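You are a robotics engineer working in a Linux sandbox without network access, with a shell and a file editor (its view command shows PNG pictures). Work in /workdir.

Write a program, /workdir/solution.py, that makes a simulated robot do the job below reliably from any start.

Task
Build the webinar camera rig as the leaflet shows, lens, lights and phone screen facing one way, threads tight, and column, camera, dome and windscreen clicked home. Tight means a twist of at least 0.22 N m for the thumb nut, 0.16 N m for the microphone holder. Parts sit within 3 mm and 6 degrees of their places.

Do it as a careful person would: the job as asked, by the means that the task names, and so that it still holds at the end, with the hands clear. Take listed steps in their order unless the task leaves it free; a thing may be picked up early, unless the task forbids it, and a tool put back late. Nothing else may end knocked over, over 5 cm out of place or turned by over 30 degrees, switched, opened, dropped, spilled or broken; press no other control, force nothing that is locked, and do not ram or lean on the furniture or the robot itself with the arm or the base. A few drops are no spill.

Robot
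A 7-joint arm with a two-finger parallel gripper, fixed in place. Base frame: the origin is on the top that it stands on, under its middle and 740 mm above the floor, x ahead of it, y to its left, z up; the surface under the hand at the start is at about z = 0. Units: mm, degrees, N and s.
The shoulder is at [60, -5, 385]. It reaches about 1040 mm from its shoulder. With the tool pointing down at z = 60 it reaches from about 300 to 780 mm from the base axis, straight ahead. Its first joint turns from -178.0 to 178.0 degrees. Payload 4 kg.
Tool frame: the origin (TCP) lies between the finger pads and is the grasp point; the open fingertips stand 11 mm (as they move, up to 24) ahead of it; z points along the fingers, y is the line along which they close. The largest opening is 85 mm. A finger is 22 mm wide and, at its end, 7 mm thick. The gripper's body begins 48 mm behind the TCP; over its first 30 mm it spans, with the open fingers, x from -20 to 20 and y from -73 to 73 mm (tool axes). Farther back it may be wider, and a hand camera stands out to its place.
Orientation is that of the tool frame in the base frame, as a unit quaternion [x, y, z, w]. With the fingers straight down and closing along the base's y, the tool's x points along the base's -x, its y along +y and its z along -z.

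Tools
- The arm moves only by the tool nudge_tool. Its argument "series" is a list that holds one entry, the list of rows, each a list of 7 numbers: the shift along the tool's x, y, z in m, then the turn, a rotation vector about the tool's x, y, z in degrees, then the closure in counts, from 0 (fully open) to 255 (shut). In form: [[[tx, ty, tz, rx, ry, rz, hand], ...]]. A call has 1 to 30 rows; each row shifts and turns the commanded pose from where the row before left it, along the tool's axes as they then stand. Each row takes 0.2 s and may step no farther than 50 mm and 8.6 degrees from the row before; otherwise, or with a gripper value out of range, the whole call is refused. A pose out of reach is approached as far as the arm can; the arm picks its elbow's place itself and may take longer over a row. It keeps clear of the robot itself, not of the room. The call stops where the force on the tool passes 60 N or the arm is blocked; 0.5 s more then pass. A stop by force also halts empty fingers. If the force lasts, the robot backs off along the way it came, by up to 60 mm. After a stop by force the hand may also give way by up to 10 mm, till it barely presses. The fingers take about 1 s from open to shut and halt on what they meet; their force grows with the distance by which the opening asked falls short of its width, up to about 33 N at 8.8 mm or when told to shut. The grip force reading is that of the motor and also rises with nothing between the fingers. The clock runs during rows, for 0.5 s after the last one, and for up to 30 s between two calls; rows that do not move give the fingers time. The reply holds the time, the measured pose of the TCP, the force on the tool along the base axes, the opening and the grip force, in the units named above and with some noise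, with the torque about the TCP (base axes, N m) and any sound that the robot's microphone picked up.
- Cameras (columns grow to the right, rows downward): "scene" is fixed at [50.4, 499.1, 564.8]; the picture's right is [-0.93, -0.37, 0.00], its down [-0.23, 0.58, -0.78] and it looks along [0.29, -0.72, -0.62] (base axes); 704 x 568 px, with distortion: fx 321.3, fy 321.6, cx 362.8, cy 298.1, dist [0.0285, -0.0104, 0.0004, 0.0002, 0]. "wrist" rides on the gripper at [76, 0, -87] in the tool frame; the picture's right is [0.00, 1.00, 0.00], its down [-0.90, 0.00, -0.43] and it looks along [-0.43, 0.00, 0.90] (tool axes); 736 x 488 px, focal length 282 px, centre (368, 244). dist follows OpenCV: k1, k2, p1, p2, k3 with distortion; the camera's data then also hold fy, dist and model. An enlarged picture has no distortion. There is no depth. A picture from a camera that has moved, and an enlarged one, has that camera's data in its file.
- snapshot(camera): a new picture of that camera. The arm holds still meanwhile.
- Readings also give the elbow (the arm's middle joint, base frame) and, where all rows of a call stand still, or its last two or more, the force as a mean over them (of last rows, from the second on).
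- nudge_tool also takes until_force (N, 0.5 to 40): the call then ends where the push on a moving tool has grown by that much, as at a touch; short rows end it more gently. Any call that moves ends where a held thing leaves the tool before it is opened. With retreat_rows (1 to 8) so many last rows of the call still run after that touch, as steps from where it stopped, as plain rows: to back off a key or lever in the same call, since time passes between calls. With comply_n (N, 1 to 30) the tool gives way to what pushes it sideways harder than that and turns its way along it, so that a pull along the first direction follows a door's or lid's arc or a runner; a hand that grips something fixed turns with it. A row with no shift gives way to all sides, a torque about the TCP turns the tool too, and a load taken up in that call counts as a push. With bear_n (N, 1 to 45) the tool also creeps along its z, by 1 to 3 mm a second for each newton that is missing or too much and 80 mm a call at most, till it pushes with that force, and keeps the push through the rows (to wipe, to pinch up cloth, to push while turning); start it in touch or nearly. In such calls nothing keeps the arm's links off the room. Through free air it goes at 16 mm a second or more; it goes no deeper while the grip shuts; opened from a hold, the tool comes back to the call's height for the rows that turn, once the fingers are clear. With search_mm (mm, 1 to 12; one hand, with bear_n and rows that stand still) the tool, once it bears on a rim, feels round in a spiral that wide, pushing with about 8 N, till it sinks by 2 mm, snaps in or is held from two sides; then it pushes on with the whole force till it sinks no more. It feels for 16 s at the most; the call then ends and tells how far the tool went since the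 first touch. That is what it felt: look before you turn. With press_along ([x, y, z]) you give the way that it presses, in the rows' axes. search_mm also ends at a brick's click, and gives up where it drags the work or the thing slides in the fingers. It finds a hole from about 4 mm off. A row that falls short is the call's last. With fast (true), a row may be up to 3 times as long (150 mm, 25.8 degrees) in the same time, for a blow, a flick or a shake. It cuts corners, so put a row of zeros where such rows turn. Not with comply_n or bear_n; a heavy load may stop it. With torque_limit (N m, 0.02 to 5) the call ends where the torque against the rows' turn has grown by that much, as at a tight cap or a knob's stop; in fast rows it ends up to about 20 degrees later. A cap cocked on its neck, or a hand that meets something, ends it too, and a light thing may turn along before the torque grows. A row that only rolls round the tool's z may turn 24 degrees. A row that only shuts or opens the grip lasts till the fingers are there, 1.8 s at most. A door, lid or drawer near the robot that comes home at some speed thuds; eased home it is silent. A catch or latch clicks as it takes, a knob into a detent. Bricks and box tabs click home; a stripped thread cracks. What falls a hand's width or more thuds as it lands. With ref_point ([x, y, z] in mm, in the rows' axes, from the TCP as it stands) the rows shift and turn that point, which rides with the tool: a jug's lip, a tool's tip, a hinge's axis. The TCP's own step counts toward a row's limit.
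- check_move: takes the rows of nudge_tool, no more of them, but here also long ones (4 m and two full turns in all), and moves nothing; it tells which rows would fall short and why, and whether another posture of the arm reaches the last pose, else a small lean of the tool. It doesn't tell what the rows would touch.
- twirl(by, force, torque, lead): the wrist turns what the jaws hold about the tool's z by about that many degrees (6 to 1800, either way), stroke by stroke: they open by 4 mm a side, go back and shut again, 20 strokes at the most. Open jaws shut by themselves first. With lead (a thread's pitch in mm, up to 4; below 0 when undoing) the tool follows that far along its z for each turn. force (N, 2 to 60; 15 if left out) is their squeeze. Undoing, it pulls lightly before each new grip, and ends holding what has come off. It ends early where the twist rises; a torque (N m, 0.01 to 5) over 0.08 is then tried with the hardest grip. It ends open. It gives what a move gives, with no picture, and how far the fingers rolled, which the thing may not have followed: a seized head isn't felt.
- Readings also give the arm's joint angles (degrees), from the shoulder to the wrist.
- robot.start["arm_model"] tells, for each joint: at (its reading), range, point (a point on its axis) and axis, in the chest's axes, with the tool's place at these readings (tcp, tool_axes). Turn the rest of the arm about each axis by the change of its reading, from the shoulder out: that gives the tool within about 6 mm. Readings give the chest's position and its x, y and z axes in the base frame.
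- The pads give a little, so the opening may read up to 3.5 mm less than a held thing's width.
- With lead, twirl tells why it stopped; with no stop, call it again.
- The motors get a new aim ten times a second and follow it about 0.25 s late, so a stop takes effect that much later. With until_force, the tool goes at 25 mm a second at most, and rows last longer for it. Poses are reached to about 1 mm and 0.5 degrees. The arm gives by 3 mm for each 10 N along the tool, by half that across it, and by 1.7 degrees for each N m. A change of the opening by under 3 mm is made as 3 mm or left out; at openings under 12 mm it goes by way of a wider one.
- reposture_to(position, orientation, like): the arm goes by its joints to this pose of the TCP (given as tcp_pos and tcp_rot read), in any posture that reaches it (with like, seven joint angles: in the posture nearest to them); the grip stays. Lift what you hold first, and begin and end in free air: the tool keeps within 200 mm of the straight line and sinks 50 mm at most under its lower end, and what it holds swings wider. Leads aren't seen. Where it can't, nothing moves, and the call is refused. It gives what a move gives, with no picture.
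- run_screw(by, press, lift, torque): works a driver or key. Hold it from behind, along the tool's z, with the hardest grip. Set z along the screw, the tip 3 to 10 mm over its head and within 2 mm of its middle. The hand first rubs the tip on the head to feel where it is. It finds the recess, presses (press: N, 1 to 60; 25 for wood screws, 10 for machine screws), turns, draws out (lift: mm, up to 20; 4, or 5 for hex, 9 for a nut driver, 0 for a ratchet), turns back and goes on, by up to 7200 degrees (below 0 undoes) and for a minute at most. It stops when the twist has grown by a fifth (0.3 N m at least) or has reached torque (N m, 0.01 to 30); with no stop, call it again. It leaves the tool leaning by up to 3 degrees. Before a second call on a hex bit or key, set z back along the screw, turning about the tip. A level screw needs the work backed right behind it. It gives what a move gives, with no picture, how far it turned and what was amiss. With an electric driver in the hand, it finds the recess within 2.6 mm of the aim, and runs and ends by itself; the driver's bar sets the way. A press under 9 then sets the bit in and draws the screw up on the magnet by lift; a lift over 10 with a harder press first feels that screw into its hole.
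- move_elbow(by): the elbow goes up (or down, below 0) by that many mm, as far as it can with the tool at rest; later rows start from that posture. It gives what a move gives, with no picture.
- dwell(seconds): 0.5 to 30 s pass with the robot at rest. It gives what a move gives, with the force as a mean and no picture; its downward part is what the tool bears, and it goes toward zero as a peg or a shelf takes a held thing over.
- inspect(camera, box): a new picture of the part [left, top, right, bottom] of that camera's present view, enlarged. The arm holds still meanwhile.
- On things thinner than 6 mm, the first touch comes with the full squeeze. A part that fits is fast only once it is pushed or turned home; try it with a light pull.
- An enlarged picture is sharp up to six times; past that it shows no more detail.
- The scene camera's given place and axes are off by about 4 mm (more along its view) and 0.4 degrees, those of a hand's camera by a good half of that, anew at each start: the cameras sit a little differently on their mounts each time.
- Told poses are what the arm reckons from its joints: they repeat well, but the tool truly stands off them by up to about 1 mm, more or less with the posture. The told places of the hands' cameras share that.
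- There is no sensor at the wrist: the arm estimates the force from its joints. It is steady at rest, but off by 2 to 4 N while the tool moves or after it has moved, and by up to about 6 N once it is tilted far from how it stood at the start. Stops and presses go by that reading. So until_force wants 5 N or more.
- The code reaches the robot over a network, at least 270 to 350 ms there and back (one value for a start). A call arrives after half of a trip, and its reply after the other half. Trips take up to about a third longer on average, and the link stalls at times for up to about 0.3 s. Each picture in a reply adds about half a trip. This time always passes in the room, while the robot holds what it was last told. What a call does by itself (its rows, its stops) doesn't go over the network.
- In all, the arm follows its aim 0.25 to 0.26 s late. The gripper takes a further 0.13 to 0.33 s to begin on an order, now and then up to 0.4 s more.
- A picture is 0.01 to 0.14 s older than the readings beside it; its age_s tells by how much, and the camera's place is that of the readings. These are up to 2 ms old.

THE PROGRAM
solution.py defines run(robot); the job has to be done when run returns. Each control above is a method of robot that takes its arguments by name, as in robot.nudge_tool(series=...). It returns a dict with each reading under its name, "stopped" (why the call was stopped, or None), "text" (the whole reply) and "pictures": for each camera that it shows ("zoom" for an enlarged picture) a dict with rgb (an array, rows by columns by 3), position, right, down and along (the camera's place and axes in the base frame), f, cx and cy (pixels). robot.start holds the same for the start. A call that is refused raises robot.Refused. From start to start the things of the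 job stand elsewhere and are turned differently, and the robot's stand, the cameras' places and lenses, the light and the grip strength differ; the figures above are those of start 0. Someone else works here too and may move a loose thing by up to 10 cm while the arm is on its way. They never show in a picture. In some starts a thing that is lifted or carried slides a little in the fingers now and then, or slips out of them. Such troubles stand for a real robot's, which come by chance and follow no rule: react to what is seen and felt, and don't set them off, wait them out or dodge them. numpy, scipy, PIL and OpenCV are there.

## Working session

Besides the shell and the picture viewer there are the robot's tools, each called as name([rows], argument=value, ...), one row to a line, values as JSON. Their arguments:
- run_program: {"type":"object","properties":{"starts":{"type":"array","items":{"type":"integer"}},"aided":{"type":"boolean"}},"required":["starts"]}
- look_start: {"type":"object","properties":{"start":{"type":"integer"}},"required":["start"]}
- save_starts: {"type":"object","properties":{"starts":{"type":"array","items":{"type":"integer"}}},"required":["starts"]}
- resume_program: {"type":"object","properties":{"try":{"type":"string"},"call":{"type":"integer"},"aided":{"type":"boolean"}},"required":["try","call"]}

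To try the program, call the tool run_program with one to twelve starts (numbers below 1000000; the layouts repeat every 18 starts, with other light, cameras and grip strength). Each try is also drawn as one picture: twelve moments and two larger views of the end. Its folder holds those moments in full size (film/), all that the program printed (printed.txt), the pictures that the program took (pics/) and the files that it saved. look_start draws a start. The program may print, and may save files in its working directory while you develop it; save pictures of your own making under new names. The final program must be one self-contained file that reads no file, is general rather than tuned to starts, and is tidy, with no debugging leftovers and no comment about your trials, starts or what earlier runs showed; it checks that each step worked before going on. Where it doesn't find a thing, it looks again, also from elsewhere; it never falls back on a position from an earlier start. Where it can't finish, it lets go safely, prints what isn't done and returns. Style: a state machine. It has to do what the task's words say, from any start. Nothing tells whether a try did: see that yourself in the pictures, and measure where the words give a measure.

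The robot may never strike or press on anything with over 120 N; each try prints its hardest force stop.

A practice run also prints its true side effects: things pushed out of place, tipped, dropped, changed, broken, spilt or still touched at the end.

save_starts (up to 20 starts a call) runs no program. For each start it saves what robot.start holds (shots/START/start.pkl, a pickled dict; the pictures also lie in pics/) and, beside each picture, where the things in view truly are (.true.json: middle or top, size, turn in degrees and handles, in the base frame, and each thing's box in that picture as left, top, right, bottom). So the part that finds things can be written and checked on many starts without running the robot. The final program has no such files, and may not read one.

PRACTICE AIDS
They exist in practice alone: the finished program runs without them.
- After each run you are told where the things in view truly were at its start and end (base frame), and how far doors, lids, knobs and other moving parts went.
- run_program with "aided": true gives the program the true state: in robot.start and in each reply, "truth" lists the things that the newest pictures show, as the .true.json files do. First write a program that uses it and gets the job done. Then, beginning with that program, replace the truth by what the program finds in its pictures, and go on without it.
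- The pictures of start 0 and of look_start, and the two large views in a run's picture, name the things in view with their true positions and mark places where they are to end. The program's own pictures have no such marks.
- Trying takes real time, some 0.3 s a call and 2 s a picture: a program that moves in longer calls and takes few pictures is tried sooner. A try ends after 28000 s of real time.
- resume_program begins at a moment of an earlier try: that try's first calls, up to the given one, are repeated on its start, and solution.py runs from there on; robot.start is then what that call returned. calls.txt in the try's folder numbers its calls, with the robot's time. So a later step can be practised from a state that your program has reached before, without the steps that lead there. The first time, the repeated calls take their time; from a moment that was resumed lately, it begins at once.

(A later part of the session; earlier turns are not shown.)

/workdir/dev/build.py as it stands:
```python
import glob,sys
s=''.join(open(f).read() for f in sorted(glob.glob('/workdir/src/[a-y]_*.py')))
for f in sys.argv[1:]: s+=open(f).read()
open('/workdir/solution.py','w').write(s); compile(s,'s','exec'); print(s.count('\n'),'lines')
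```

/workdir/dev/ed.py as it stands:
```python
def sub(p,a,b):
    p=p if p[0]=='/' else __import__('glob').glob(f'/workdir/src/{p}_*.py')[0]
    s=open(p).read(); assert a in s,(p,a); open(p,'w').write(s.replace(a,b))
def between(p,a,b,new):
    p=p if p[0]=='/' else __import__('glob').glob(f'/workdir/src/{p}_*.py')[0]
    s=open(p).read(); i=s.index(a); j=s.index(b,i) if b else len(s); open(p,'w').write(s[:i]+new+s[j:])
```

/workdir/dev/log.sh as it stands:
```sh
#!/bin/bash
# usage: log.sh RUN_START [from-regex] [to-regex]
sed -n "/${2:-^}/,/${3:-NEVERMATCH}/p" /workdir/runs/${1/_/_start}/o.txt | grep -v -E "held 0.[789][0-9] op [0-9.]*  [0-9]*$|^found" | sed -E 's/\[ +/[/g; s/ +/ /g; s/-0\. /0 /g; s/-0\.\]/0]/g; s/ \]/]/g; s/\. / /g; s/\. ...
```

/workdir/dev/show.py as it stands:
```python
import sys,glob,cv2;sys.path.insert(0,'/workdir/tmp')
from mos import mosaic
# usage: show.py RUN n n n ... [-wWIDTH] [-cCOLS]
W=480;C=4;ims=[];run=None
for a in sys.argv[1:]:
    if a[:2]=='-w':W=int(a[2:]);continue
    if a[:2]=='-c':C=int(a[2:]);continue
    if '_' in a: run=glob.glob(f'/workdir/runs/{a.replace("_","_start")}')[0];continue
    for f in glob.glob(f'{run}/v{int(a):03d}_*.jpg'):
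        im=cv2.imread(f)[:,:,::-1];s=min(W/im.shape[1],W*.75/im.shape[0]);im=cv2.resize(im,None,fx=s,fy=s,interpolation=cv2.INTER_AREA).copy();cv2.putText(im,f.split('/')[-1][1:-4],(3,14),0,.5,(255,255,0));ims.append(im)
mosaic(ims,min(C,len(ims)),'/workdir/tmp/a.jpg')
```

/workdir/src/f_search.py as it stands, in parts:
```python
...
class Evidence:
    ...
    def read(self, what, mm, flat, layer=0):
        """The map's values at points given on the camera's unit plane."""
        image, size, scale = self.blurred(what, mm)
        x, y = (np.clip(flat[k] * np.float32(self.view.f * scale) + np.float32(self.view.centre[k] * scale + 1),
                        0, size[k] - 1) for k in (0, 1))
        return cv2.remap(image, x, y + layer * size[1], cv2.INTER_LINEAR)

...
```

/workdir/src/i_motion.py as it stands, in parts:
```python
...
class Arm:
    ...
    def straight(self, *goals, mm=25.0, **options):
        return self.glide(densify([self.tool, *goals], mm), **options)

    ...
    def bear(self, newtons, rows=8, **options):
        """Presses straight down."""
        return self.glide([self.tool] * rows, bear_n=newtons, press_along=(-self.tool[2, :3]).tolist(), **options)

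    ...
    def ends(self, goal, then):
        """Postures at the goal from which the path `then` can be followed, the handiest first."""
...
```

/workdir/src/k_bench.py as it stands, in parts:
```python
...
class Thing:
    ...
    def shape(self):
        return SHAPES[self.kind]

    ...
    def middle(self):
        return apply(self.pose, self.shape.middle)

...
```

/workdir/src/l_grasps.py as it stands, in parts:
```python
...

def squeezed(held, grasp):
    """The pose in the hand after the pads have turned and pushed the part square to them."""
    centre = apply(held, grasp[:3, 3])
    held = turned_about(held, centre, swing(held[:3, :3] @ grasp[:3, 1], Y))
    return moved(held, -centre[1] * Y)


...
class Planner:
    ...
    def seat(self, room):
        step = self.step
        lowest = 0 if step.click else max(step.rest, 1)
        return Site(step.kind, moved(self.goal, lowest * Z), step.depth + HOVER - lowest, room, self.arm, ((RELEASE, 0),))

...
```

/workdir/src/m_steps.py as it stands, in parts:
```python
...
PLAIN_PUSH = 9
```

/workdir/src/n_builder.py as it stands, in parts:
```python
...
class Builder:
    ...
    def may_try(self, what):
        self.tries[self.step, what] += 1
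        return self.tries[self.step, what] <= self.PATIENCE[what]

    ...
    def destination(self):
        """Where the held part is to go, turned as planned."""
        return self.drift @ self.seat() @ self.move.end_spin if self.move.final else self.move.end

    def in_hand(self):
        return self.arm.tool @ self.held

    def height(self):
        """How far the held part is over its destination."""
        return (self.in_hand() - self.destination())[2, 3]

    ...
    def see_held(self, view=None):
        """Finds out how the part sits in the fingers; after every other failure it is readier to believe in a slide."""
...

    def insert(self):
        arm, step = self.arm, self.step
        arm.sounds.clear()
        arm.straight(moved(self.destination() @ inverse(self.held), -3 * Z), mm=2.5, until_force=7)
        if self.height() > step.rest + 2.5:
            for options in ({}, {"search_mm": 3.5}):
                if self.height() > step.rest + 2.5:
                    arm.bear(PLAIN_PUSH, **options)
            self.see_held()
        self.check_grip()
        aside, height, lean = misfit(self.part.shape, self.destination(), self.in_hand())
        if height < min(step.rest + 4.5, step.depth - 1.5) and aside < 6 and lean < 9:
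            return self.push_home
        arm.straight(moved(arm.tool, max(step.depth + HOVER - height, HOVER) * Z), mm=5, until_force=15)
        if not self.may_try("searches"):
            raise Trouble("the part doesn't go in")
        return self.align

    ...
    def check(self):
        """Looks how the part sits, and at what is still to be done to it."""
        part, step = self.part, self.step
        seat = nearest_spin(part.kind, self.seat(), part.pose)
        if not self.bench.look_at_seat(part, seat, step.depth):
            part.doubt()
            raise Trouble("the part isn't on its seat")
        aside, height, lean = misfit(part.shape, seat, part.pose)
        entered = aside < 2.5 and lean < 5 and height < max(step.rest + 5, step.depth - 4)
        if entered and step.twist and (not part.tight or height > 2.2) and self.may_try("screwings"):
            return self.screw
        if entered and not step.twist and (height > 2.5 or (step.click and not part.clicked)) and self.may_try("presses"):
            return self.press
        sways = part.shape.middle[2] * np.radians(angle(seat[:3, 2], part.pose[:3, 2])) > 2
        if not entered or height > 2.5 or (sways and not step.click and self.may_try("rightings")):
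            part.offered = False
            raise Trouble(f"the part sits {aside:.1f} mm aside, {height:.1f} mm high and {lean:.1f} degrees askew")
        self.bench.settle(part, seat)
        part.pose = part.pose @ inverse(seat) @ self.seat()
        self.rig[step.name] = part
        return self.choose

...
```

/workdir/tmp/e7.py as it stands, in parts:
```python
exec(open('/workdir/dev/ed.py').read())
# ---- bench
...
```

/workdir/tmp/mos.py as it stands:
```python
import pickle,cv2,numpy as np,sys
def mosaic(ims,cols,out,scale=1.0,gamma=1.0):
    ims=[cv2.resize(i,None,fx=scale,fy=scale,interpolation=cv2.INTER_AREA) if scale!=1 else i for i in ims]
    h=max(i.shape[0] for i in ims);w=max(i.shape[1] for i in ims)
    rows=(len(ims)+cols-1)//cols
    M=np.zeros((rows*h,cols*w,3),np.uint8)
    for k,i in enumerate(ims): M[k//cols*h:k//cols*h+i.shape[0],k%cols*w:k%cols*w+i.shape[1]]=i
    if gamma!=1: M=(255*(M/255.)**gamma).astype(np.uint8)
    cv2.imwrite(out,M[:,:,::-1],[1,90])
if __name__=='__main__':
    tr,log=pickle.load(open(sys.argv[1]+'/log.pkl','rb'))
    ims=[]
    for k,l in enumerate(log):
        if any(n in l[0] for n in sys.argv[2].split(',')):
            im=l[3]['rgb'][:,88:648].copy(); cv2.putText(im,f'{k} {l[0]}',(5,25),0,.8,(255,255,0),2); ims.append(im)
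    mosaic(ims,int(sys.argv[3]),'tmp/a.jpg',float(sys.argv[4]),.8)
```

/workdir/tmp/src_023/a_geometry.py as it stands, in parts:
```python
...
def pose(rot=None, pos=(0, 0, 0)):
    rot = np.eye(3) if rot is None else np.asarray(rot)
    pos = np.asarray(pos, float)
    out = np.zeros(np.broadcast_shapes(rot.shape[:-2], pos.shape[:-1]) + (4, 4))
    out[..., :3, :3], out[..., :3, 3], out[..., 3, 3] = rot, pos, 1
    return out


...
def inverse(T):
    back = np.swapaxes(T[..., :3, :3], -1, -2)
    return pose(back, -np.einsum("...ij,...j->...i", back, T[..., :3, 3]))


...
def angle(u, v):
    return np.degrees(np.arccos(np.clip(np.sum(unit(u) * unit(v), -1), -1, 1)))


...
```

```bash
cd /workdir; ls runs/023_start49 | grep -v -E "^v[0-9]|^state"; cat runs/023_start49/printed.txt | head -5; for r in 48 49 50 51 52 53; do echo $r; W=150 dev/log.sh 023_$r "== crossbar" "== left diff" | grep -E "^==|seat|aligned" | cut -c1-90 | sed 's/call.*//' | tr '\n' ';' | sed 's/==/\n ==/g'; echo; done
```

```text
calls.txt
film
film.png
o.txt
pics
printed.txt
solution.py
survey.pkl
windscreen: no clear way with the part
windscreen: no clear way with the part
windscreen: no clear way with the part
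windscreen: no clear way with the part
windscreen: no clear way with the part
48

 == crossbar ; aligned: seat moved [0 0 0] off [0.4 -0.8 34.1][-0.2 -0.2 0.6]; seat True 0.78 [-0.3 0.1 -0.3][-0.1 -0.4 -0.3] [28 29];
 == washer ; aligned: seat moved [-0.1 0.3 0] off [0.2 0 23.6][0 0 0]; seat True 0.90 [0.6 -0.2 0.8][0.5 -0.2 0.1] [34 35];
 == thumb nut ; aligned: seat moved [-0.1 0.3 0] off [0.2 0.1 19.1][0.1 0 -0.2]; seat True 0.83 [0 0.3 9.1][0.1 -0.9 0.6] [42 43]; seat True 0.87 [-0.3 0 1.3][0.1 0.1 1] [44 45];
 == camera ; aligned: seat moved [-0.6 0 0] off [-0.8 -0.2 12.4][0 0 0]; seat True 0.78 [0.1 0.4 0.2][0.6 0.1 0.2] [51 52];
 == dome ; aligned: seat moved [0 -0.3 0] off [0.2 0.2 10.2][0 -0.3 -0.2]; seat True 0.69 [-0.1 0.1 -0.6][-0.8 0.4 3.3] [64 65];
 == left light ; aligned: seat moved [-0.6 -0.3 0] off [0 0.1 20][-0.1 0 -0.1]; seat True 0.70 [0.4 0.2 0.9][0.1 0.3 -0.3] [77 78];
 == right light ; aligned: seat moved [0 0.1 0] off [0.4 0.3 19.7][0.1 0.3 -0.3]; seat True 0.71 [0.1 0.3 -0.3][0.3 0.5 0] [89 90];
 == left diffuser ;
49

 == crossbar ; aligned: seat moved [0 1.3 0.2] off [0.8 0.7 34.1][0.1 -0.3 0.2]; seat True 0.84 [-0.1 -0.2 1.3][-0.3 0.1 3.1] [25 26];
 == washer ; aligned: seat moved [0 -0.3 -0.1] off [0 0.4 24.8][0 -0.3 0]; seat True 0.88 [-0.2 -0.1 0.9][0.7 -0.5 0] [31 32];
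 == thumb nut ; aligned: seat moved [-0.5 0.1 0] off [-0.2 0.2 18.4][0.2 0.2 0.1]; seat True 0.86 [-0.7 -0.2 6.9][0 0 -1] [40 41]; seat True 0.86 [-0.2 -0.2 1.1][-0.5 -0.1 -0.3] [42 43];
 == camera ; aligned: seat moved [-0.1 0 -0.1] off [0 -0.3 11.5][0 -0.1 0]; seat True 0.70 [-0.3 0 0.2][0.2 0.3 0.3] [50 51];
 == dome ; aligned: seat moved [0.4 -0.5 -0.1] off [0.2 0.5 10.1][-0.3 -0.4 0]; seat True 0.76 [0.5 -0.3 -0.2][-0.1 -0.4 0.5] [59 60];
 == left light ; aligned: seat moved [0.1 -0.2 -0.2] off [-0.1 -0.2 19.9][0 0.2 -0.3]; seat True 0.80 [-0.4 0.7 -0.5][0.7 0.3 -0.4] [71 72];
 == right light ; aligned: seat moved [0 -0.8 -0.2] off [0.1 0.5 21.1][0.1 0.1 -0.1]; seat True 0.83 [-0.2 0.1 -0.1][0.5 0 -0.2] [83 84];
 == left diffuser ;
50

 == crossbar ; aligned: seat moved [0 0 0] off [0.1 0.4 33.9][0 -0.1 -0.1]; seat True 0.85 [0.1 0.6 0.5][0.6 0.1 0.3] [23 24];
 == washer ; aligned: seat moved [0.5 -0.3 0] off [-0.3 -0.3 23.7][0.2 0 -0.4]; seat True 0.88 [0.6 0.9 0.8][0.3 -0.4 0.8] [29 30];
 == thumb nut ; aligned: seat moved [-0.2 -0.3 0] off [0 -0.2 19][0.2 0 -0.1]; seat True 0.85 [0.3 -0.1 8.6][-0.4 0.6 -0.9] [37 38]; seat True 0.84 [0.3 -0.2 0.9][-1 0 1] [39 40];
 == camera ; aligned: seat moved [0.3 0 0] off [-0.7 -0.9 11.6][0 0.4 -0.2]; seat True 0.73 [0.5 -0.1 0.6][-0.4 0.2 -0.5] [46 47];
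 == dome ; aligned: seat moved [0.3 0.3 -0.4] off [-0.2 1.1 9.5][0.4 0.4 0.1]; seat True 0.75 [0 0 -0.3][-0.8 -0.5 -0.1] [60 61];
 == left light ; aligned: seat moved [0.7 0.1 -0.2] off [-0.3 0.3 18.9][0.1 -0.1 -0.2]; seat True 0.71 [0.5 -0.3 0.5][-0.9 0 0.4] [73 74];
 == right light ; aligned: seat moved [1.1 0.3 0.1] off [-0.1 0.4 19.2][-0.1 -0.1 0]; seat True 0.72 [0.5 -0.3 0.2][-0.7 0 -0.7] [96 97];
 == left diffuser ;
51

 == crossbar ; aligned: seat moved [-0.7 1.3 0.1] off [0.3 1.2 34.4][0 0.3 -0.4]; seat True 0.79 [-0.8 0.2 1.4][-0.1 0.1 0] [21 22];
 == washer ; aligned: seat moved [-0.2 -0.1 0.1] off [0.1 -0.7 23.3][0.3 0.1 0.1]; seat True 0.86 [-0.2 1 0.6][0.3 0.6 1.3] [26 27];
 == thumb nut ; aligned: seat moved [0 0 0] off [0.3 0.3 18.8][0.3 0.2 -0.1]; seat True 0.76 [-0.5 -0.2 7.8][-0.9 0.3 0.6] [33 34]; seat True 0.86 [-1.1 0.5 0.6][-0.2 0.3 0.3] [35 36];
 == camera ; aligned: seat moved [0.2 -0.5 0] off [-0.2 -0.1 11.9][0.2 0 0]; seat True 0.73 [0 -0.1 0.7][0.1 -0.1 0.1] [42 43];
 == dome ; aligned: seat moved [0.7 -0.4 -0.2] off [-0.7 -0.1 9.2][-0.1 0 0.3]; seat True 0.69 [0.9 -0.6 -1.5][-0.9 -0.8 0] [50 51];
 == left light ; aligned: seat moved [0.4 -1.5 0.1] off [0.6 0.1 19.9][0.4 0.1 0]; seat True 0.70 [0.6 0.1 0.8][0 -0.2 0.1] [64 65];
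 == right light ; aligned: seat moved [0.5 -0.7 -0.2] off [0.3 0.7 20.2][0 -0.4 -0.1]; seat True 0.76 [0.2 -0.3 0.5][0.4 -0.1 0.1] [76 77];
 == left diffuser ;
52

 == crossbar ; aligned: seat moved [0.3 0.5 0.2] off [-0.3 1.1 34.3][0 -0.1 0.1]; seat True 0.84 [-0.4 -0.1 1.1][-0.3 0.1 -0.1] [41 42];
 == washer ; aligned: seat moved [0.6 0.3 0] off [0.4 -0.1 23.7][0 -0.4 -0.2]; seat True 0.92 [1.1 0.2 1.1][0.1 0.2 0.8] [46 47];
 == thumb nut ; aligned: seat moved [-0.4 0.3 0] off [0.4 -0.3 19.2][-0.3 -0.1 -0.1]; seat True 0.88 [0.5 -0.4 7.8][0 -0.4 0.5] [54 55]; seat True 0.86 [0.2 -0.2 1][-0.4 0.1 0.7] [56 57];
 == camera ; aligned: seat moved [-0.1 -0.3 0] off [-0.1 -0.2 12.5][-0.3 -0.4 0.3]; seat True 0.74 [0.1 0.1 0.8][0 0 -0.1] [63 64];
 == dome ; aligned: seat moved [0.4 -0.2 -0.2] off [0.5 0 10.9][0.1 0.1 0.2]; seat True 0.79 [0 -0.5 -0.1][0.4 -0.3 1.1] [70 71];
 == left light ; aligned: seat moved [0 -0.5 -0.1] off [0 -0.5 19.4][-0.2 0 0.3]; seat True 0.72 [-0.3 -0.6 1.1][0.1 -0.3 -0.6] [78 79];
 == right light ; aligned: seat moved [0 0 0] off [-0.1 -0.1 20.3][0 -0.1 0.2]; seat True 0.75 [0.6 -0.2 -0.8][0.2 -0.3 0.5] [95 96];
 == left diffuser ;
53

 == crossbar ; aligned: seat moved [0 0 0] off [-0.2 1.3 35.1][0.3 0.3 -0.1]; seat True 0.78 [0.2 0.5 1.6][-0.3 0 -0.2] [30 31];
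 == washer ; aligned: seat moved [0.2 -0.3 0] off [-0.3 0.4 24.2][0 -0.2 0.1]; seat True 0.86 [0.4 0.3 1.1][0.6 0 0.6] [35 36];
 == thumb nut ; aligned: seat moved [0 0 0] off [-0.3 -0.8 18.8][0 0 -0.3]; seat True 0.88 [-0.2 0.1 7.7][-0.1 0.5 2.5] [43 44]; seat True 0.84 [-0.2 0 0.4][-0.3 0.6 2.2] [45 46];
 == camera ; aligned: seat moved [0.1 0.5 0] off [0.6 -0.5 11.1][-0.3 0.3 -0.2]; seat True 0.70 [0.7 0 -0.1][-0.6 -0.4 -0.3] [58 59];
 == dome ; aligned: seat moved [0.6 0 -0.3] off [0.1 0 10.4][-0.1 0.3 0.2]; seat True 0.79 [0.2 0 -0.1][-0.1 0.3 2] [65 66];
 == left light ; aligned: seat moved [0.3 -0.4 0] off [-0.3 0.2 19.8][0.2 0.1 -0.2]; seat True 0.73 [-0.3 -0.4 -0.7][-1.1 0.3 -0.3] [73 74];
 == right light ; aligned: seat moved [-0.1 0.2 -0.2] off [-0.4 0 20.8][0.1 -0.1 0.2]; seat True 0.72 [0.1 -0.1 0.3][-0.6 0.1 0.3] [85 86];
 == left diffuser ;
```

```bash
cd /workdir; sed -n '/== column/,/== washer/p' runs/023_start49/o.txt | cut -c1-170; grep -h -A12 "== crossbar" runs/01[78]*/o.txt runs/023*/o.txt | grep "seat True" | sed -E 's/\[ +/[/g; s/ +/ /g' | cut -c1-60 | paste - - -; python3 dev/show.py 023_49 21 22 23 24 25 26 -c3 -w560
```

```text
== column call 75 base [0. 0. 0.][0. 0. 0.] t 219.70 cpu 75 real 536 MB 443
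  examine column 0.72 [-220.  161.   23.] tilt 86 [-0.5 -0.  -0.3][-0.9  0.   0.1] [11, 12]
  plan final 4.09 tilt 41>45 w 20.0 slack 7.0 at [18.8  0.  91.7]  cpu 76
  confirm True 0.74 [-0.1  0.3  0.3][ 0.6  0.  -0. ] 13
  held 0.63 op 20.00  14
  held 0.62 op 20.00  15
  held 0.62 op 20.00  16
  held 0.61 op 20.00  17
  aligned: seat moved [ 0.   0.5 -0. ] off [-0.7  0.2 31.1][0.1 0.3 0. ]
   #106 nudge_[7] t=276 h=1.1 F=[-2.4, -1.7, -0.1] row 14: TOUCH 
  inserted [-0.2 -0.5  1.1][-0.1 -0.1 -0.1] 
   #107 nudge_[32] t=280 h=-0.4 F=[-9.8, -6.4, 31.8]  heard: snap
  seat True 0.74 [0.1 0.3 0.1][ 0.2  0.  -0.5] [18, 19]
== crossbar call 115 base [0. 0. 0.][0. 0. 0.] t 288.30 cpu 87 real 659 MB 443
  plan final 9.96 tilt 15>15 w 40.0 slack 7.0 at [  0.  -26.6  24.5]  cpu 88
  confirm True 0.88 [-0.4  0.2  0.1][-0.2  0.  -0. ] 20
  held 0.86 op 40.00  21
  held 0.85 op 40.00  22
  held 0.86 op 40.00  23
  aligned: seat moved [-0.   1.3  0.2] off [ 0.8  0.7 34.1][ 0.1 -0.3  0.2]
   #136 nudge_[7] t=328 h=9.2 F=[0.4, -1.8, -2.4] row 13: TOUCH 
   #137 nudge_[9] t=330 h=3.1 F=[-0.4, -2.5, -2.5]  
   #138 nudge_[9, 3.5] t=347 h=-0.1 F=[-2.7, 0.1, 8.0]  went: [-1.5, -0.4, 0.0]
  held 0.82 op 40.00  24
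  inserted [ 0.1 -0.8  0.2][-0.4 -0.   3.2] 
  seat True 0.84 [-0.1 -0.2  1.3][-0.3  0.1  3.1] [25, 26]
== washer call 147 base [0. 0. 0.][0. 0. 0.] t 356.30 cpu 99 real 819 MB 443
 seat True 0.84 [-0.4 0. 1.1][-0.3 0.3 0. ] [30, 31]	 seat True 0.87 [0.4 0.3 1.5][-0.3 0.1 -0. ] [32, 33]	 seat True 0.87 [0.2 0.3 1.6][-0.3 -0.1 0.1] [21, 22]
 seat True 0.83 [0.1 0.1 0.7][0.5 -0.2 0.1] [25, 26]	 seat True 0.79 [0.1 0. 1.2][-0.5 0.7 0.1] [30, 31]	 seat True 0.82 [-0.2 -0.4 -0.4][-0.1 -0.4 0.2] [24, 25]
 seat True 0.84 [0.1 0.2 -0.1][0.1 -0.2 -0.1] [22, 23]	 seat True 0.85 [0.3 0. 1. ][-0.1 -0.2 -0.4] [26, 27]	 seat True 0.89 [0.6 0.3 0.8][-0.2 -0.1 0.3] [32, 33]
 seat True 0.81 [-0. -0.4 0.7][-0.1 -0.1 0.4] [26, 27]	 seat True 0.78 [-0.3 0.1 -0.3][-0.1 -0.4 -0.3] [28, 29]	 seat True 0.84 [-0.1 -0.2 1.3][-0.3 0.1 3.1] [25, 26]
 seat True 0.85 [0.1 0.6 0.5][0.6 0.1 0.3] [23, 24]	 seat True 0.79 [-0.8 0.2 1.4][-0.1 0.1 0. ] [21, 22]	 seat True 0.84 [-0.4 -0.1 1.1][-0.3 0.1 -0.1] [41, 42]
 seat True 0.78 [0.2 0.5 1.6][-0.3 0. -0.2] [30, 31]		
```

View /workdir/tmp/a.jpg

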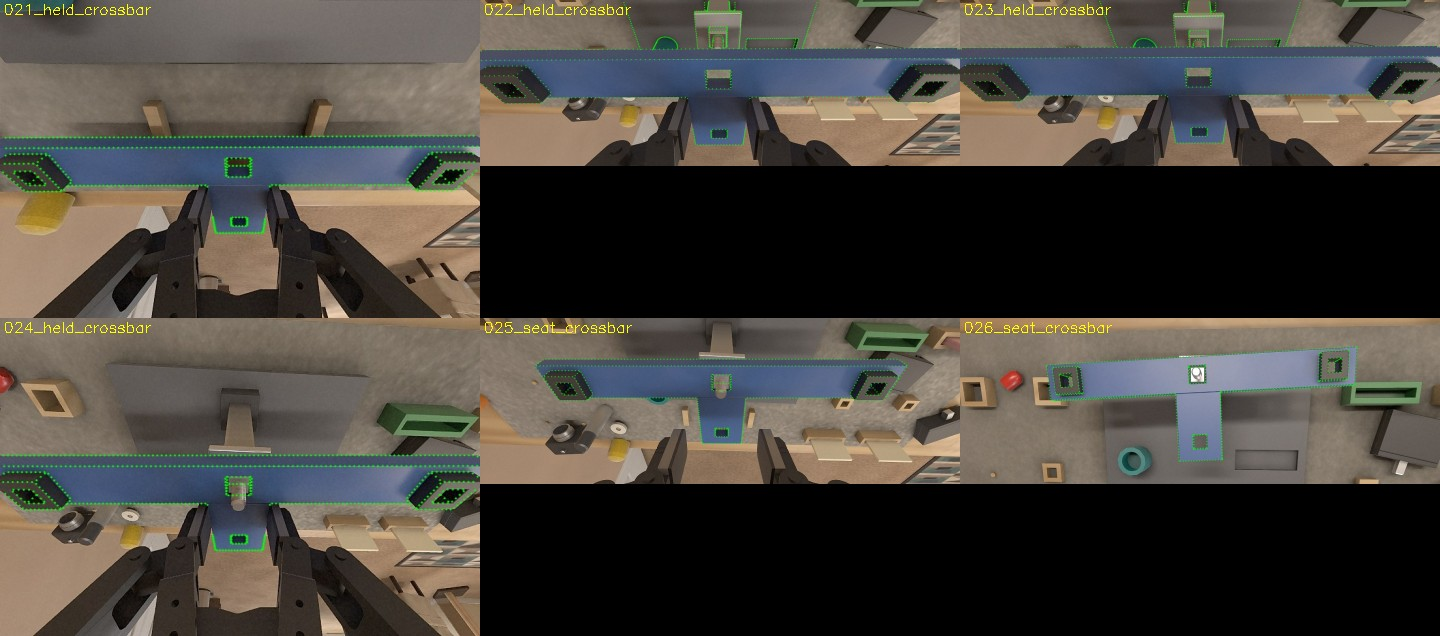

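```bash
cd /workdir; cat > tmp/e1.py <<'E'
exec(open('/workdir/dev/ed.py').read())
sub('n','''            for options in ({}, {"search_mm": 3.5}):
                if self.height() > step.rest + 2.5:
                    arm.bear(PLAIN_PUSH, **options)
            self.see_held()
''','''            self.work_in()
''')
sub('n','''    def insert(self):''','''    def work_in(self):
        """Pushes a part that has caught on its way in; if it won't sink, feels round for the hole and squares it again."""
        arm, home, before = self.arm, self.step.rest + 2.5, np.inf
        while home < self.height() < before - 1:
            before = self.height()
            arm.bear(PLAIN_PUSH)
        if self.height() > home:
            arm.bear(PLAIN_PUSH, search_mm=3.5)
            arm.straight(pose(self.destination()[:3, :3], self.in_hand()[:3, 3]) @ inverse(self.held), until_force=10)
        self.see_held()

    def insert(self):''')
sub('n','''        sways = part.shape.middle[2] * np.radians(angle(seat[:3, 2], part.pose[:3, 2])) > 2
        if not entered or height > 2.5 or (sways and not step.click and self.may_try("rightings")):''','''        if not entered or height > 2.5 or (sway(part.shape, seat, part.pose) > 2 and not step.click and self.may_try("rightings")):''')
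sub('l','''def squeezed(held, grasp):''','''def sway(shape, seat, T):
    """By how many mm its lean on a seat moves a part's middle, or its turn there its ends."""
    local = seat[:3, :3].T @ T[:3, :3]
    return max(shape.middle[2] * np.linalg.norm(local[:2, 2]), 0 if shape.round else shape.high[0] * abs(local[1, 0]))


def squeezed(held, grasp):''')
E
python3 tmp/e1.py; cat dev/t_foam.py; python3 dev/build.py dev/trace.py dev/t_foam.py
```

```text
STEPS[:]=[s for s in STEPS if s.kind in('holder','microphone','windscreen')]
Builder.bystanders=lambda s:[]
Builder.PATIENCE['setbacks']=3
_cg=Builder.check_grip
def check_grip(s):
    if s.part.kind==FOAM: P('  grip op',s.arm.opening,s.arm.reply['gripper_force'],s.arm.sounds,s.height())
    return _cg(s)
Builder.check_grip=check_grip
2926 lines
```

run_program(starts=[48,49,50,51,52,53])

```text
start 48: the program ran to its end; ended at 373 s after 167 calls; force stops 0; side effects: none; picture: runs/024_start48/film.png
truly, at the start (base frame, mm): crossbar middle [507.0, 310.0, 29.0], turned 90.0 degrees; thick washer middle [510.0, 120.0, 19.0], turned 90.0 degrees; video light middle [388.0, 531.0, 31.0], turned -7.0 degrees; diffuser middle [515.0, 520.0, 41.0], turned 90.0 degrees; video light middle [373.0, 618.0, 20.0], turned 0.0 degrees; diffuser middle [515.0, 630.0, 41.0], turned 90.0 degrees; pencil microphone middle [532.0, -71.0, 52.0], turned -114.0 degrees; phone cradle middle [328.0, 526.0, 25.0], turned 90.0 degrees; pink phone middle [310.0, 630.0, 75.0], turned 90.0 degrees; square column middle [284.0, 63.0, 23.0], turned -19.0 degrees; thumb nut middle [461.0, -19.0, 17.0], turned -169.0 degrees; small camera middle [418.0, 100.0, 37.0], turned 90.0 degrees; signal dome middle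 [334.0, -122.0, 9.0], turned -83.0 degrees; microphone holder middle [441.0, 36.0, 28.0], turned -164.0 degrees; foam windscreen middle [476.0, -99.0, 29.0], turned -166.0 degrees; rig base middle [350.0, 310.0, 26.0], turned 90.0 degrees
truly, at the end (base frame, mm): crossbar middle [507.0, 310.0, 29.0], turned 90.0 degrees; thick washer middle [510.0, 120.0, 19.0], turned 90.0 degrees; video light middle [388.0, 531.0, 31.0], turned -7.0 degrees; diffuser middle [515.0, 520.0, 41.0], turned 90.0 degrees; video light middle [373.0, 618.0, 20.0], turned 0.0 degrees; diffuser middle [515.0, 630.0, 41.0], turned 90.0 degrees; pencil microphone middle [390.0, 225.0, 84.0], turned -74.0 degrees; phone cradle middle [328.0, 526.0, 25.0], turned 90.0 degrees; pink phone middle [310.0, 630.0, 75.0], turned 90.0 degrees; square column middle [284.0, 63.0, 23.0], turned -19.0 degrees; thumb nut middle [461.0, -19.0, 17.0], turned -169.0 degrees; small camera middle [418.0, 100.0, 37.0], turned 90.0 degrees; signal dome middle [334.0, -122.0, 9.0], turned -83.0 degrees; microphone holder middle [390.0, 225.0, 44.0], turned -17.0 degrees; foam windscreen middle [390.0, 225.0, 123.0], turned -107.0 degrees; rig base middle [350.0, 310.0, 26.0], turned 90.0 degrees
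The rig is built.

start 49: the program ran to its end; ended at 381 s after 172 calls; force stops 0; side effects: none; picture: runs/024_start49/film.png
truly, at the start (base frame, mm): crossbar middle [390.0, 507.0, 29.0], turned 180.0 degrees; thick washer middle [580.0, 510.0, 19.0], turned 180.0 degrees; video light middle [-31.0, 471.0, 19.0], turned -152.0 degrees; diffuser middle [180.0, 515.0, 41.0], turned 180.0 degrees; video light middle [136.0, 371.0, 20.0], turned -13.0 degrees; diffuser middle [70.0, 515.0, 41.0], turned 180.0 degrees; pencil microphone middle [594.0, 470.0, 52.0], turned -178.0 degrees; phone cradle middle [180.0, 310.0, 25.0], turned 180.0 degrees; pink phone middle [70.0, 310.0, 75.0], turned 180.0 degrees; square column middle [613.0, 235.0, 23.0], turned 3.0 degrees; thumb nut middle [811.0, 455.0, 10.0], turned -177.0 degrees; small camera middle [669.0, 521.0, 36.0], turned 6.0 degrees; signal dome middle [641.0, 289.0, 17.0], turned 122.0 degrees; microphone holder middle [727.0, 376.0, 28.0], turned -67.0 degrees; foam windscreen middle [598.0, 575.0, 25.0], turned -12.0 degrees; rig base middle [390.0, 350.0, 26.0], turned 180.0 degrees
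truly, at the end (base frame, mm): crossbar middle [390.0, 507.0, 29.0], turned 180.0 degrees; thick washer middle [580.0, 510.0, 19.0], turned 180.0 degrees; video light middle [-31.0, 471.0, 19.0], turned -152.0 degrees; diffuser middle [180.0, 515.0, 41.0], turned 180.0 degrees; video light middle [136.0, 371.0, 20.0], turned -13.0 degrees; diffuser middle [70.0, 515.0, 41.0], turned 180.0 degrees; pencil microphone middle [475.0, 390.0, 84.0], turned -165.0 degrees; phone cradle middle [180.0, 310.0, 25.0], turned 180.0 degrees; pink phone middle [70.0, 310.0, 75.0], turned 180.0 degrees; square column middle [613.0, 235.0, 23.0], turned 3.0 degrees; thumb nut middle [811.0, 455.0, 10.0], turned -177.0 degrees; small camera middle [669.0, 521.0, 36.0], turned 6.0 degrees; signal dome middle [641.0, 289.0, 17.0], turned 122.0 degrees; microphone holder middle [475.0, 390.0, 44.0], turned 66.0 degrees; foam windscreen middle [475.0, 390.0, 123.0], turned 54.0 degrees; rig base middle [390.0, 350.0, 26.0], turned 180.0 degrees
The rig is built.

start 50: the program ran to its end; ended at 458 s after 219 calls; force stops 0; side effects: none; picture: runs/024_start50/film.png
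truly, at the start (base frame, mm): crossbar middle [340.0, 457.0, 29.0], turned 180.0 degrees; thick washer middle [530.0, 460.0, 19.0], turned 180.0 degrees; video light middle [103.0, 391.0, 33.0], turned 155.0 degrees; diffuser middle [130.0, 465.0, 41.0], turned 180.0 degrees; video light middle [-27.0, 318.0, 20.0], turned 34.0 degrees; diffuser middle [20.0, 465.0, 41.0], turned 180.0 degrees; pencil microphone middle [683.0, 235.0, 52.0], turned -18.0 degrees; phone cradle middle [130.0, 260.0, 25.0], turned 180.0 degrees; pink phone middle [20.0, 260.0, 75.0], turned 180.0 degrees; square column middle [649.0, 376.0, 23.0], turned -8.0 degrees; thumb nut middle [587.0, 264.0, 17.0], turned 149.0 degrees; small camera middle [688.0, 492.0, 36.0], turned 103.0 degrees; signal dome middle [745.0, 427.0, 17.0], turned -149.0 degrees; microphone holder middle [600.0, 189.0, 28.0], turned 16.0 degrees; foam windscreen middle [768.0, 262.0, 24.0], turned -21.0 degrees; rig base middle [340.0, 300.0, 26.0], turned 180.0 degrees
truly, at the end (base frame, mm): crossbar middle [340.0, 457.0, 29.0], turned 180.0 degrees; thick washer middle [530.0, 460.0, 19.0], turned 180.0 degrees; video light middle [103.0, 392.0, 33.0], turned 155.0 degrees; diffuser middle [130.0, 465.0, 41.0], turned 180.0 degrees; video light middle [-27.0, 318.0, 20.0], turned 34.0 degrees; diffuser middle [20.0, 465.0, 41.0], turned 180.0 degrees; pencil microphone middle [425.0, 340.0, 84.0], turned -160.0 degrees; phone cradle middle [130.0, 260.0, 25.0], turned 180.0 degrees; pink phone middle [20.0, 260.0, 75.0], turned 180.0 degrees; square column middle [649.0, 376.0, 23.0], turned -8.0 degrees; thumb nut middle [587.0, 264.0, 17.0], turned 149.0 degrees; small camera middle [688.0, 492.0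, 36.0], turned 103.0 degrees; signal dome middle [745.0, 427.0, 17.0], turned -149.0 degrees; microphone holder middle [425.0, 340.0, 44.0], turned 152.0 degrees; foam windscreen middle [425.0, 340.0, 123.0], turned -32.0 degrees; rig base middle [340.0, 300.0, 26.0], turned -180.0 degrees
windscreen: the part isn't on its seat
windscreen: the part isn't to be seen
The rig is built.

start 51: the program ran to its end; ended at 439 s after 189 calls; force stops 0; side effects: none; picture: runs/024_start51/film.png
truly, at the start (base frame, mm): crossbar middle [390.0, 507.0, 29.0], turned 180.0 degrees; thick washer middle [580.0, 510.0, 19.0], turned 180.0 degrees; video light middle [173.0, 456.0, 33.0], turned 111.0 degrees; diffuser middle [180.0, 515.0, 41.0], turned 180.0 degrees; video light middle [86.0, 367.0, 20.0], turned -80.0 degrees; diffuser middle [70.0, 515.0, 41.0], turned 180.0 degrees; pencil microphone middle [814.0, 424.0, 44.0], turned -121.0 degrees; phone cradle middle [200.0, 597.0, 12.0], turned 172.0 degrees; pink phone middle [70.0, 310.0, 75.0], turned 180.0 degrees; square column middle [565.0, 334.0, 23.0], turned 81.0 degrees; thumb nut middle [578.0, 255.0, 17.0], turned 87.0 degrees; small camera middle [770.0, 333.0, 36.0], turned -21.0 degrees; signal dome middle [597.0, 437.0, 17.0], turned 179.0 degrees; microphone holder middle [668.0, 375.0, 28.0], turned -35.0 degrees; foam windscreen middle [837.0, 537.0, 18.0], turned -92.0 degrees; rig leaflet middle [391.0, 78.0, 133.0], turned -172.0 degrees
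truly, at the end (base frame, mm): crossbar middle [390.0, 507.0, 29.0], turned 180.0 degrees; thick washer middle [580.0, 510.0, 19.0], turned 180.0 degrees; video light middle [173.0, 456.0, 32.0], turned 111.0 degrees; diffuser middle [180.0, 515.0, 41.0], turned 180.0 degrees; video light middle [86.0, 367.0, 20.0], turned -80.0 degrees; diffuser middle [70.0, 515.0, 41.0], turned 180.0 degrees; pencil microphone middle [476.0, 390.0, 84.0], turned -148.0 degrees; phone cradle middle [200.0, 597.0, 12.0], turned 172.0 degrees; pink phone middle [70.0, 310.0, 75.0], turned 180.0 degrees; square column middle [565.0, 334.0, 23.0], turned 81.0 degrees; thumb nut middle [578.0, 255.0, 17.0], turned 87.0 degrees; small camera middle [770.0, 333.0, 36.0], turned -21.0 degrees; signal dome middle [595.0, 437.0, 17.0], turned 179.0 degrees; microphone holder middle [475.0, 390.0, 44.0], turned -53.0 degrees; foam windscreen middle [476.0, 390.0, 123.0], turned -162.0 degrees; rig leaflet middle [391.0, 78.0, 133.0], turned -172.0 degrees
The rig is built.

start 52: the program ran to its end; ended at 374 s after 163 calls; force stops 0; side effects: none; picture: runs/024_start52/film.png
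truly, at the start (base frame, mm): crossbar middle [390.0, 457.0, 29.0], turned 180.0 degrees; thick washer middle [580.0, 460.0, 19.0], turned 180.0 degrees; video light middle [165.0, 329.0, 42.0], turned 55.0 degrees; diffuser middle [180.0, 465.0, 41.0], turned 180.0 degrees; video light middle [151.0, 409.0, 20.0], turned 177.0 degrees; diffuser middle [70.0, 465.0, 41.0], turned 180.0 degrees; pencil microphone middle [486.0, 181.0, 52.0], turned 28.0 degrees; phone cradle middle [180.0, 260.0, 25.0], turned 180.0 degrees; pink phone middle [70.0, 260.0, 75.0], turned 180.0 degrees; square column middle [716.0, 178.0, 18.0], turned 138.0 degrees; thumb nut middle [749.0, 231.0, 17.0], turned 137.0 degrees; small camera middle [647.0, 403.0, 36.0], turned -113.0 degrees; signal dome middle [526.0, 186.0, 17.0], turned 172.0 degrees; microphone holder middle [736.0, 485.0, 28.0], turned 89.0 degrees; foam windscreen middle [753.0, 326.0, 29.0], turned -5.0 degrees; rig leaflet middle [368.0, 51.0, 133.0], turned -179.0 degrees
truly, at the end (base frame, mm): crossbar middle [390.0, 457.0, 29.0], turned 180.0 degrees; thick washer middle [580.0, 460.0, 19.0], turned 180.0 degrees; video light middle [165.0, 329.0, 42.0], turned 55.0 degrees; diffuser middle [180.0, 465.0, 41.0], turned 180.0 degrees; video light middle [151.0, 409.0, 20.0], turned 177.0 degrees; diffuser middle [70.0, 465.0, 41.0], turned 180.0 degrees; pencil microphone middle [475.0, 339.0, 84.0], turned -111.0 degrees; phone cradle middle [180.0, 260.0, 25.0], turned 180.0 degrees; pink phone middle [70.0, 260.0, 75.0], turned 180.0 degrees; square column middle [716.0, 178.0, 18.0], turned 138.0 degrees; thumb nut middle [749.0, 231.0, 17.0], turned 137.0 degrees; small camera middle [647.0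, 403.0, 36.0], turned -113.0 degrees; signal dome middle [526.0, 186.0, 17.0], turned 172.0 degrees; microphone holder middle [475.0, 340.0, 44.0], turned 129.0 degrees; foam windscreen middle [475.0, 339.0, 123.0], turned 7.0 degrees; rig leaflet middle [368.0, 51.0, 133.0], turned -179.0 degrees
The rig is built.

start 53: the program ran to its end; ended at 434 s after 182 calls; force stops 0; side effects: none; picture: runs/024_start53/film.png
truly, at the start (base frame, mm): crossbar middle [340.0, 457.0, 29.0], turned 180.0 degrees; thick washer middle [530.0, 460.0, 19.0], turned 180.0 degrees; video light middle [132.0, 307.0, 20.0], turned 151.0 degrees; diffuser middle [130.0, 465.0, 41.0], turned 180.0 degrees; video light middle [-70.0, 417.0, 20.0], turned -49.0 degrees; diffuser middle [20.0, 465.0, 41.0], turned 180.0 degrees; pencil microphone middle [642.0, 136.0, 11.0], turned 0.0 degrees; phone cradle middle [130.0, 260.0, 25.0], turned 180.0 degrees; pink phone middle [20.0, 260.0, 75.0], turned 180.0 degrees; square column middle [727.0, 502.0, 21.0], turned 0.0 degrees; thumb nut middle [600.0, 506.0, 17.0], turned -49.0 degrees; small camera middle [546.0, 318.0, 36.0], turned 2.0 degrees; signal dome middle [563.0, 217.0, 17.0], turned 144.0 degrees; microphone holder middle [609.0, 359.0, 28.0], turned 4.0 degrees; foam windscreen middle [650.0, 290.0, 29.0], turned -83.0 degrees; rig leaflet middle [375.0, 40.0, 133.0], turned -177.0 degrees
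truly, at the end (base frame, mm): crossbar middle [340.0, 457.0, 29.0], turned 180.0 degrees; thick washer middle [530.0, 460.0, 19.0], turned 180.0 degrees; video light middle [132.0, 307.0, 20.0], turned 151.0 degrees; diffuser middle [130.0, 465.0, 41.0], turned 180.0 degrees; video light middle [-70.0, 417.0, 20.0], turned -48.0 degrees; diffuser middle [20.0, 465.0, 41.0], turned 180.0 degrees; pencil microphone middle [425.0, 339.0, 84.0], turned -177.0 degrees; phone cradle middle [130.0, 260.0, 25.0], turned 180.0 degrees; pink phone middle [20.0, 260.0, 75.0], turned 180.0 degrees; square column middle [728.0, 502.0, 21.0], turned 0.0 degrees; thumb nut middle [600.0, 506.0, 17.0], turned -49.0 degrees; small camera middle [546.0, 318.0, 36.0], turned 2.0 degrees; signal dome middle [563.0, 217.0, 17.0], turned 144.0 degrees; microphone holder middle [425.0, 340.0, 44.0], turned -11.0 degrees; foam windscreen middle [425.0, 339.0, 123.0], turned -175.0 degrees; rig leaflet middle [385.0, 13.0, 133.0], turned 177.0 degrees
The rig is built.
```

```bash
cd /workdir; for r in 48 49 50 51 52 53; do echo "--- $r"; W=150 dev/log.sh 024_$r "== windscreen" | grep -v -E "grip op|confirm"; done
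```

```text
--- 48
== windscreen call 104 base [0 0 0][0 0 0] t 277.20 cpu 64 real 670
 examine windscreen 0.84 [-409 -81 29] tilt 0 [0.3 0.2 -0.7][0.2 0 1.4] [18 19]
 plan final 1.39 tilt 0>0 w 36.0 slack 7.0 at [0 0 27.8] cpu 68
 held 0.62 op 16.80 21
 held 0.61 op 16.80 22
 aligned: seat moved [0 -0.6 0.1] off [-0.7 -0.9 28.5][-0.2 0.1 0]
 seat True 0.86 [-0.2 0 1.8][0 0.4 -0.4] [23 24]
 #145 [16] t=348 z=166.9 F=[0.5 -0.2 16.7] heard: snap
 seat True 0.91 [0.3 -0.2 0.4][-0.2 -0.1 -0.2] [25 26]
== end call 151 base [0 0 0][0 0 0] t 353.20 cpu 71 real 816
 review base 0.71 1850 [0.4 -0.6 0][0.1 -0.1 0]
 review microphone holder 0.78 339 [0.1 -0.5 0.7][-0.2 -0.2 3.1]
 review microphone 0.63 38 [0.9 -1.6 0][-0.5 -1.1 -0.4]
 review windscreen 0.82 472 [-0.2 -0.5 -0.1][0.2 0.2 1.7]
[27 28 29]
!! The rig is built.
--- 49
== windscreen call 109 base [0 0 0][0 0 0] t 285.30 cpu 64 real 741
 examine windscreen 0.87 [-208 -180 26] tilt 18 [-0.4 -0.4 0.8][-0.2 -0.9 -3.9] [19 20]
 plan final 2.08 tilt 22>30 w 36.0 slack 7.0 at [-6.9 0 31.2] cpu 68
 held 0.66 op 16.40 [0.5 0.4 0.4][-0.6 -0.2 -0.3] 22
 held 0.65 op 16.40 23
 aligned: seat moved [0 0 0] off [-0.4 0 29.9][0 0.2 -0.1]
 seat True 0.88 [-0.2 0 0.7][-0.1 1.1 0.2] [24 25]
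 #150 [16] t=357 z=167.1 F=[-2.9 -2.7 15.8] heard: snap
 seat True 0.85 [-0.1 0.4 2.2][0 0.4 3.7] [26 27]
== end call 156 base [0 0 0][0 0 0] t 361.70 cpu 71 real 903
 review base 0.82 1918 [-0.3 -0.3 -0.4][-0.1 -0.1 0]
 review microphone holder 0.84 282 [1.3 -0.2 -0.9][0.3 -0.3 -0.1]
 review microphone 0.69 50 [0.1 -0.1 0][0.2 1.4 0]
 review windscreen 0.83 473 [0.8 -0.5 -1.8][-0.1 -0.1 -0.1]
[28 29 30]
!! The rig is built.
--- 50
== windscreen call 105 base [0 0 0][0 0 0] t 280.50 cpu 65 real 719
 examine windscreen 0.90 [-428 83 25] tilt 16 [-0.1 0.1 0.2][-43.5 -1.9 -152.4] [18 19]
 plan final 1.78 tilt 14>30 w 36.0 slack 7.0 at [-3.1 0 24.5] cpu 68
 held 0.50 op 17.20 21
 held 0.48 op 17.20 22
 aligned: seat moved [0 0 0] off [0.1 0 28.8][0.2 0 0.1]
 #126 [] t=316 h=26.2 F=[-1.3 -0.1 2.7] row 4: the held thing left the tool 
 #128 [] t=319 h=26.7 F=[-0.9 0.1 2.0] row 5: the held thing left the tool 
 seat False 0.17 [0.3 -0.3 1.7][0.2 -0.1 -0.1] [23 24 25]
!! windscreen: the part isn't on its seat
 examine windscreen 0.21 LOST []
!! windscreen: the part isn't to be seen
 look_for windscreen 0.75 [-157 52 27] tilt 87
 examine windscreen 0.82 [-157 52 26] tilt 87 [0.2 0.3 -0.2][0 0 -0.3] [26 27]
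 plan final 3.46 tilt 12>75 w 36.0 slack 7.0 at [-14.9 0 18] cpu 78
 held 0.62 op 16.40 29
 held 0.63 op 16.40 30
 aligned: seat moved [0 0 0] off [-0.2 0.5 28.6][0.4 0.1 0.1]
 seat True 0.86 [0.1 -0.2 1.1][-0.2 -0.3 0.5] [31 32]
 #197 [16] t=433 z=167.4 F=[-1.4 -0.5 15.9] heard: snap
 seat True 0.93 [0.2 0.6 0.2][-0.1 -0.1 -0.4] [33 34]
== end call 203 base [0 0 0][0 0 0] t 437.20 cpu 80 real 1037
 review base 0.76 1924 [-0.2 -0.3 -0.1][-0.1 -0.2 0]
 review microphone holder 0.78 363 [-0.4 -0.7 -0.1][0.1 -0.2 5.6]
 review microphone 0.72 47 [0.2 0.6 0][-0.2 -1.8 2.1]
 review windscreen 0.80 470 [-0.8 0.1 0][0 0.2 1.3]
[35 36 37]
!! The rig is built.
--- 51
== windscreen call 104 base [0 0 0][0 0 0] t 281.80 cpu 65 real 702
 examine windscreen 0.78 [-448 -142 17] tilt 87 [0.6 -0.3 0][16.9 0.7 0] [18 19]
 plan haul 6.64 tilt 51>47 w 42.0 slack 7.0 at [14.4 0.8 10.9] [82.1 69.7 41.5] cpu 72
 held 0.30 op 17.60 21
 held 0.28 op 17.60 22
 examine windscreen 0.73 [80 81 41] tilt 88 [-12.3 4.2 0.4][-1.6 3.1 12.1] [23 24]
 plan final 4.24 tilt 29>60 w 36.0 slack 7.0 at [16 0 26.3] cpu 79
 held 0.67 op 18.10 [-0.8 -0.1 -0.5][-0.1 -0.4 -0.1] 26
 held 0.65 op 18.10 27
 aligned: seat moved [0 -0.7 0] off [1.1 -0.2 29.1][0 -0.2 -0.2]
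 seat True 0.79 [-0.7 -0.2 1.3][-0.2 0.2 2] [28 29]
 #167 [16] t=411 z=167.5 F=[0.2 0.1 17.2] heard: snap
 seat True 0.89 [0.1 0.1 0.5][-0.3 0.1 -0.5] [30 31]
== end call 173 base [0 0 0][0 0 0] t 415.90 cpu 82 real 959
 review base 0.74 1875 [-0.2 0.5 -0.2][0.1 0 0]
 review microphone holder 0.70 285 [0.3 0.2 -0.5][0 -0.2 1]
 review microphone 0.69 55 [0.8 -0.1 0][-0.1 -0.5 0.4]
 review windscreen 0.68 477 [0 0.2 -0.2][-0.2 0.2 1]
[32 33 34]
!! The rig is built.
--- 52
== windscreen call 106 base [0 0 0][0 0 0] t 285.90 cpu 64 real 684
 examine windscreen 0.80 [-363 18 29] tilt 1 [0 0.7 -0.3][-0.1 0.6 -35.5] [18 19]
 plan final 1.54 tilt 14>15 w 36.0 slack 7.0 at [-3.9 0 28.5] cpu 68
 held SLID 0.42 op 16.80 [0.4 0.1 -3][0.1 -10.8 0] 21
 held 0.42 op 16.80 [0 -0.1 -0.2][-0.6 -1.1 0] 22
 held 0.39 op 16.80 23
 aligned: seat moved [1.1 0.3 0.2] off [0.1 0 28.6][0.1 0.1 0.3]
 #135 [] t=335 h=25.9 F=[1.4 1.0 0.8] row 5: the held thing left the tool 
 #140 [10] t=343 h=22.9 F=[-0.3 2.4 2.1] row 5: TOUCH heard: snap
 seat True 0.91 [-0.5 -1.1 0.8][0.1 -0.1 -1.3] [24 25]
== end call 147 base [0 0 0][0 0 0] t 349.50 cpu 70 real 826
 review base 0.76 1844 [0.1 0 -0.1][0.1 0 -0.1]
 review microphone holder 0.80 360 [0 0.1 0][0.3 -0.1 0.3]
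 review microphone 0.62 44 [1.3 -0.8 0][1.6 -1.7 0.5]
 review windscreen 0.88 470 [-0.3 -0.1 -0.5][-0.1 0.1 0.3]
[26 27 28]
!! The rig is built.
--- 53
== windscreen call 129 base [0 0 0][0 0 0] t 349.20 cpu 81 real 795
 examine windscreen 0.77 [-309 54 29] tilt 0 [-0.1 0.1 -0.2][0.1 0 -7.3] [24 25]
 LEAFLET moved [20.1 -25.2 0.1][0 0 -6]
 plan final 1.35 tilt 0>0 w 36.0 slack 7.0 at [-1.9 0 27.8] cpu 85
 held 0.62 op 16.80 28
 aligned: seat moved [-0.5 0.3 0.1] off [-0.1 -0.8 28.9][0.3 -0.2 0.1]
 #158 [10] t=401 h=20.3 F=[-0.1 -0.7 1.2] row 7: TOUCH heard: snap
 seat True 0.89 [0.9 0 1.2][0.1 -0.1 -2.4] [29 30]
== end call 165 base [0 0 0][0 0 0] t 406.70 cpu 87 real 919
 review base 0.77 1859 [0.1 -0.1 -0.8][-0.1 0.1 0]
 review microphone holder 0.80 347 [0.4 -0.1 -0.4][0.1 -0.1 -2.8]
 review microphone 0.71 52 [1.1 -0.2 0][-0.2 0.3 -0.2]
 review windscreen 0.85 470 [0 0 -0.6][0 0.4 0.1]
[31 32 33]
!! The rig is built.
```

```bash
cd /workdir; sed -n '/== windscreen/,/seat False/p' runs/024_start50/o.txt | cut -c1-150; python3 dev/show.py 024_50 18 19 20 21 22 23 024_52 20 21 23 024_48 22 024_51 21 27 -c4 -w440
```

```text
== windscreen call 105 base [0. 0. 0.][0. 0. 0.] t 280.50 cpu 65 real 719 MB 437
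  examine windscreen 0.90 [-428.   83.   25.] tilt 16 [-0.1  0.1  0.2][ -43.5   -1.9 -152.4] [18, 19]
  plan final 1.78 tilt 14>30 w 36.0 slack 7.0 at [-3.1  0.  24.5]  cpu 68
  confirm True 0.82 [0. 0. 0.][ 0.  -0.  -0.1] 20
  grip op 17.20 34.00 set() -69.57
  held 0.50 op 17.20  21
  grip op 17.20 34.10 set() 39.75
  held 0.48 op 17.20  22
  aligned: seat moved [0. 0. 0.] off [ 0.1  0.  28.8][0.2 0.  0.1]
  grip op 17.20 34.40 set() 25.72
   #126 nudge_[] t=316 h=26.2 F=[-1.3, -0.1, 2.7] row 4: the held thing left the tool 
   #128 nudge_[] t=319 h=26.7 F=[-0.9, 0.1, 2.0] row 5: the held thing left the tool 
  seat False 0.17 [ 0.3 -0.3  1.7][ 0.2 -0.1 -0.1] [23, 24, 25]
```

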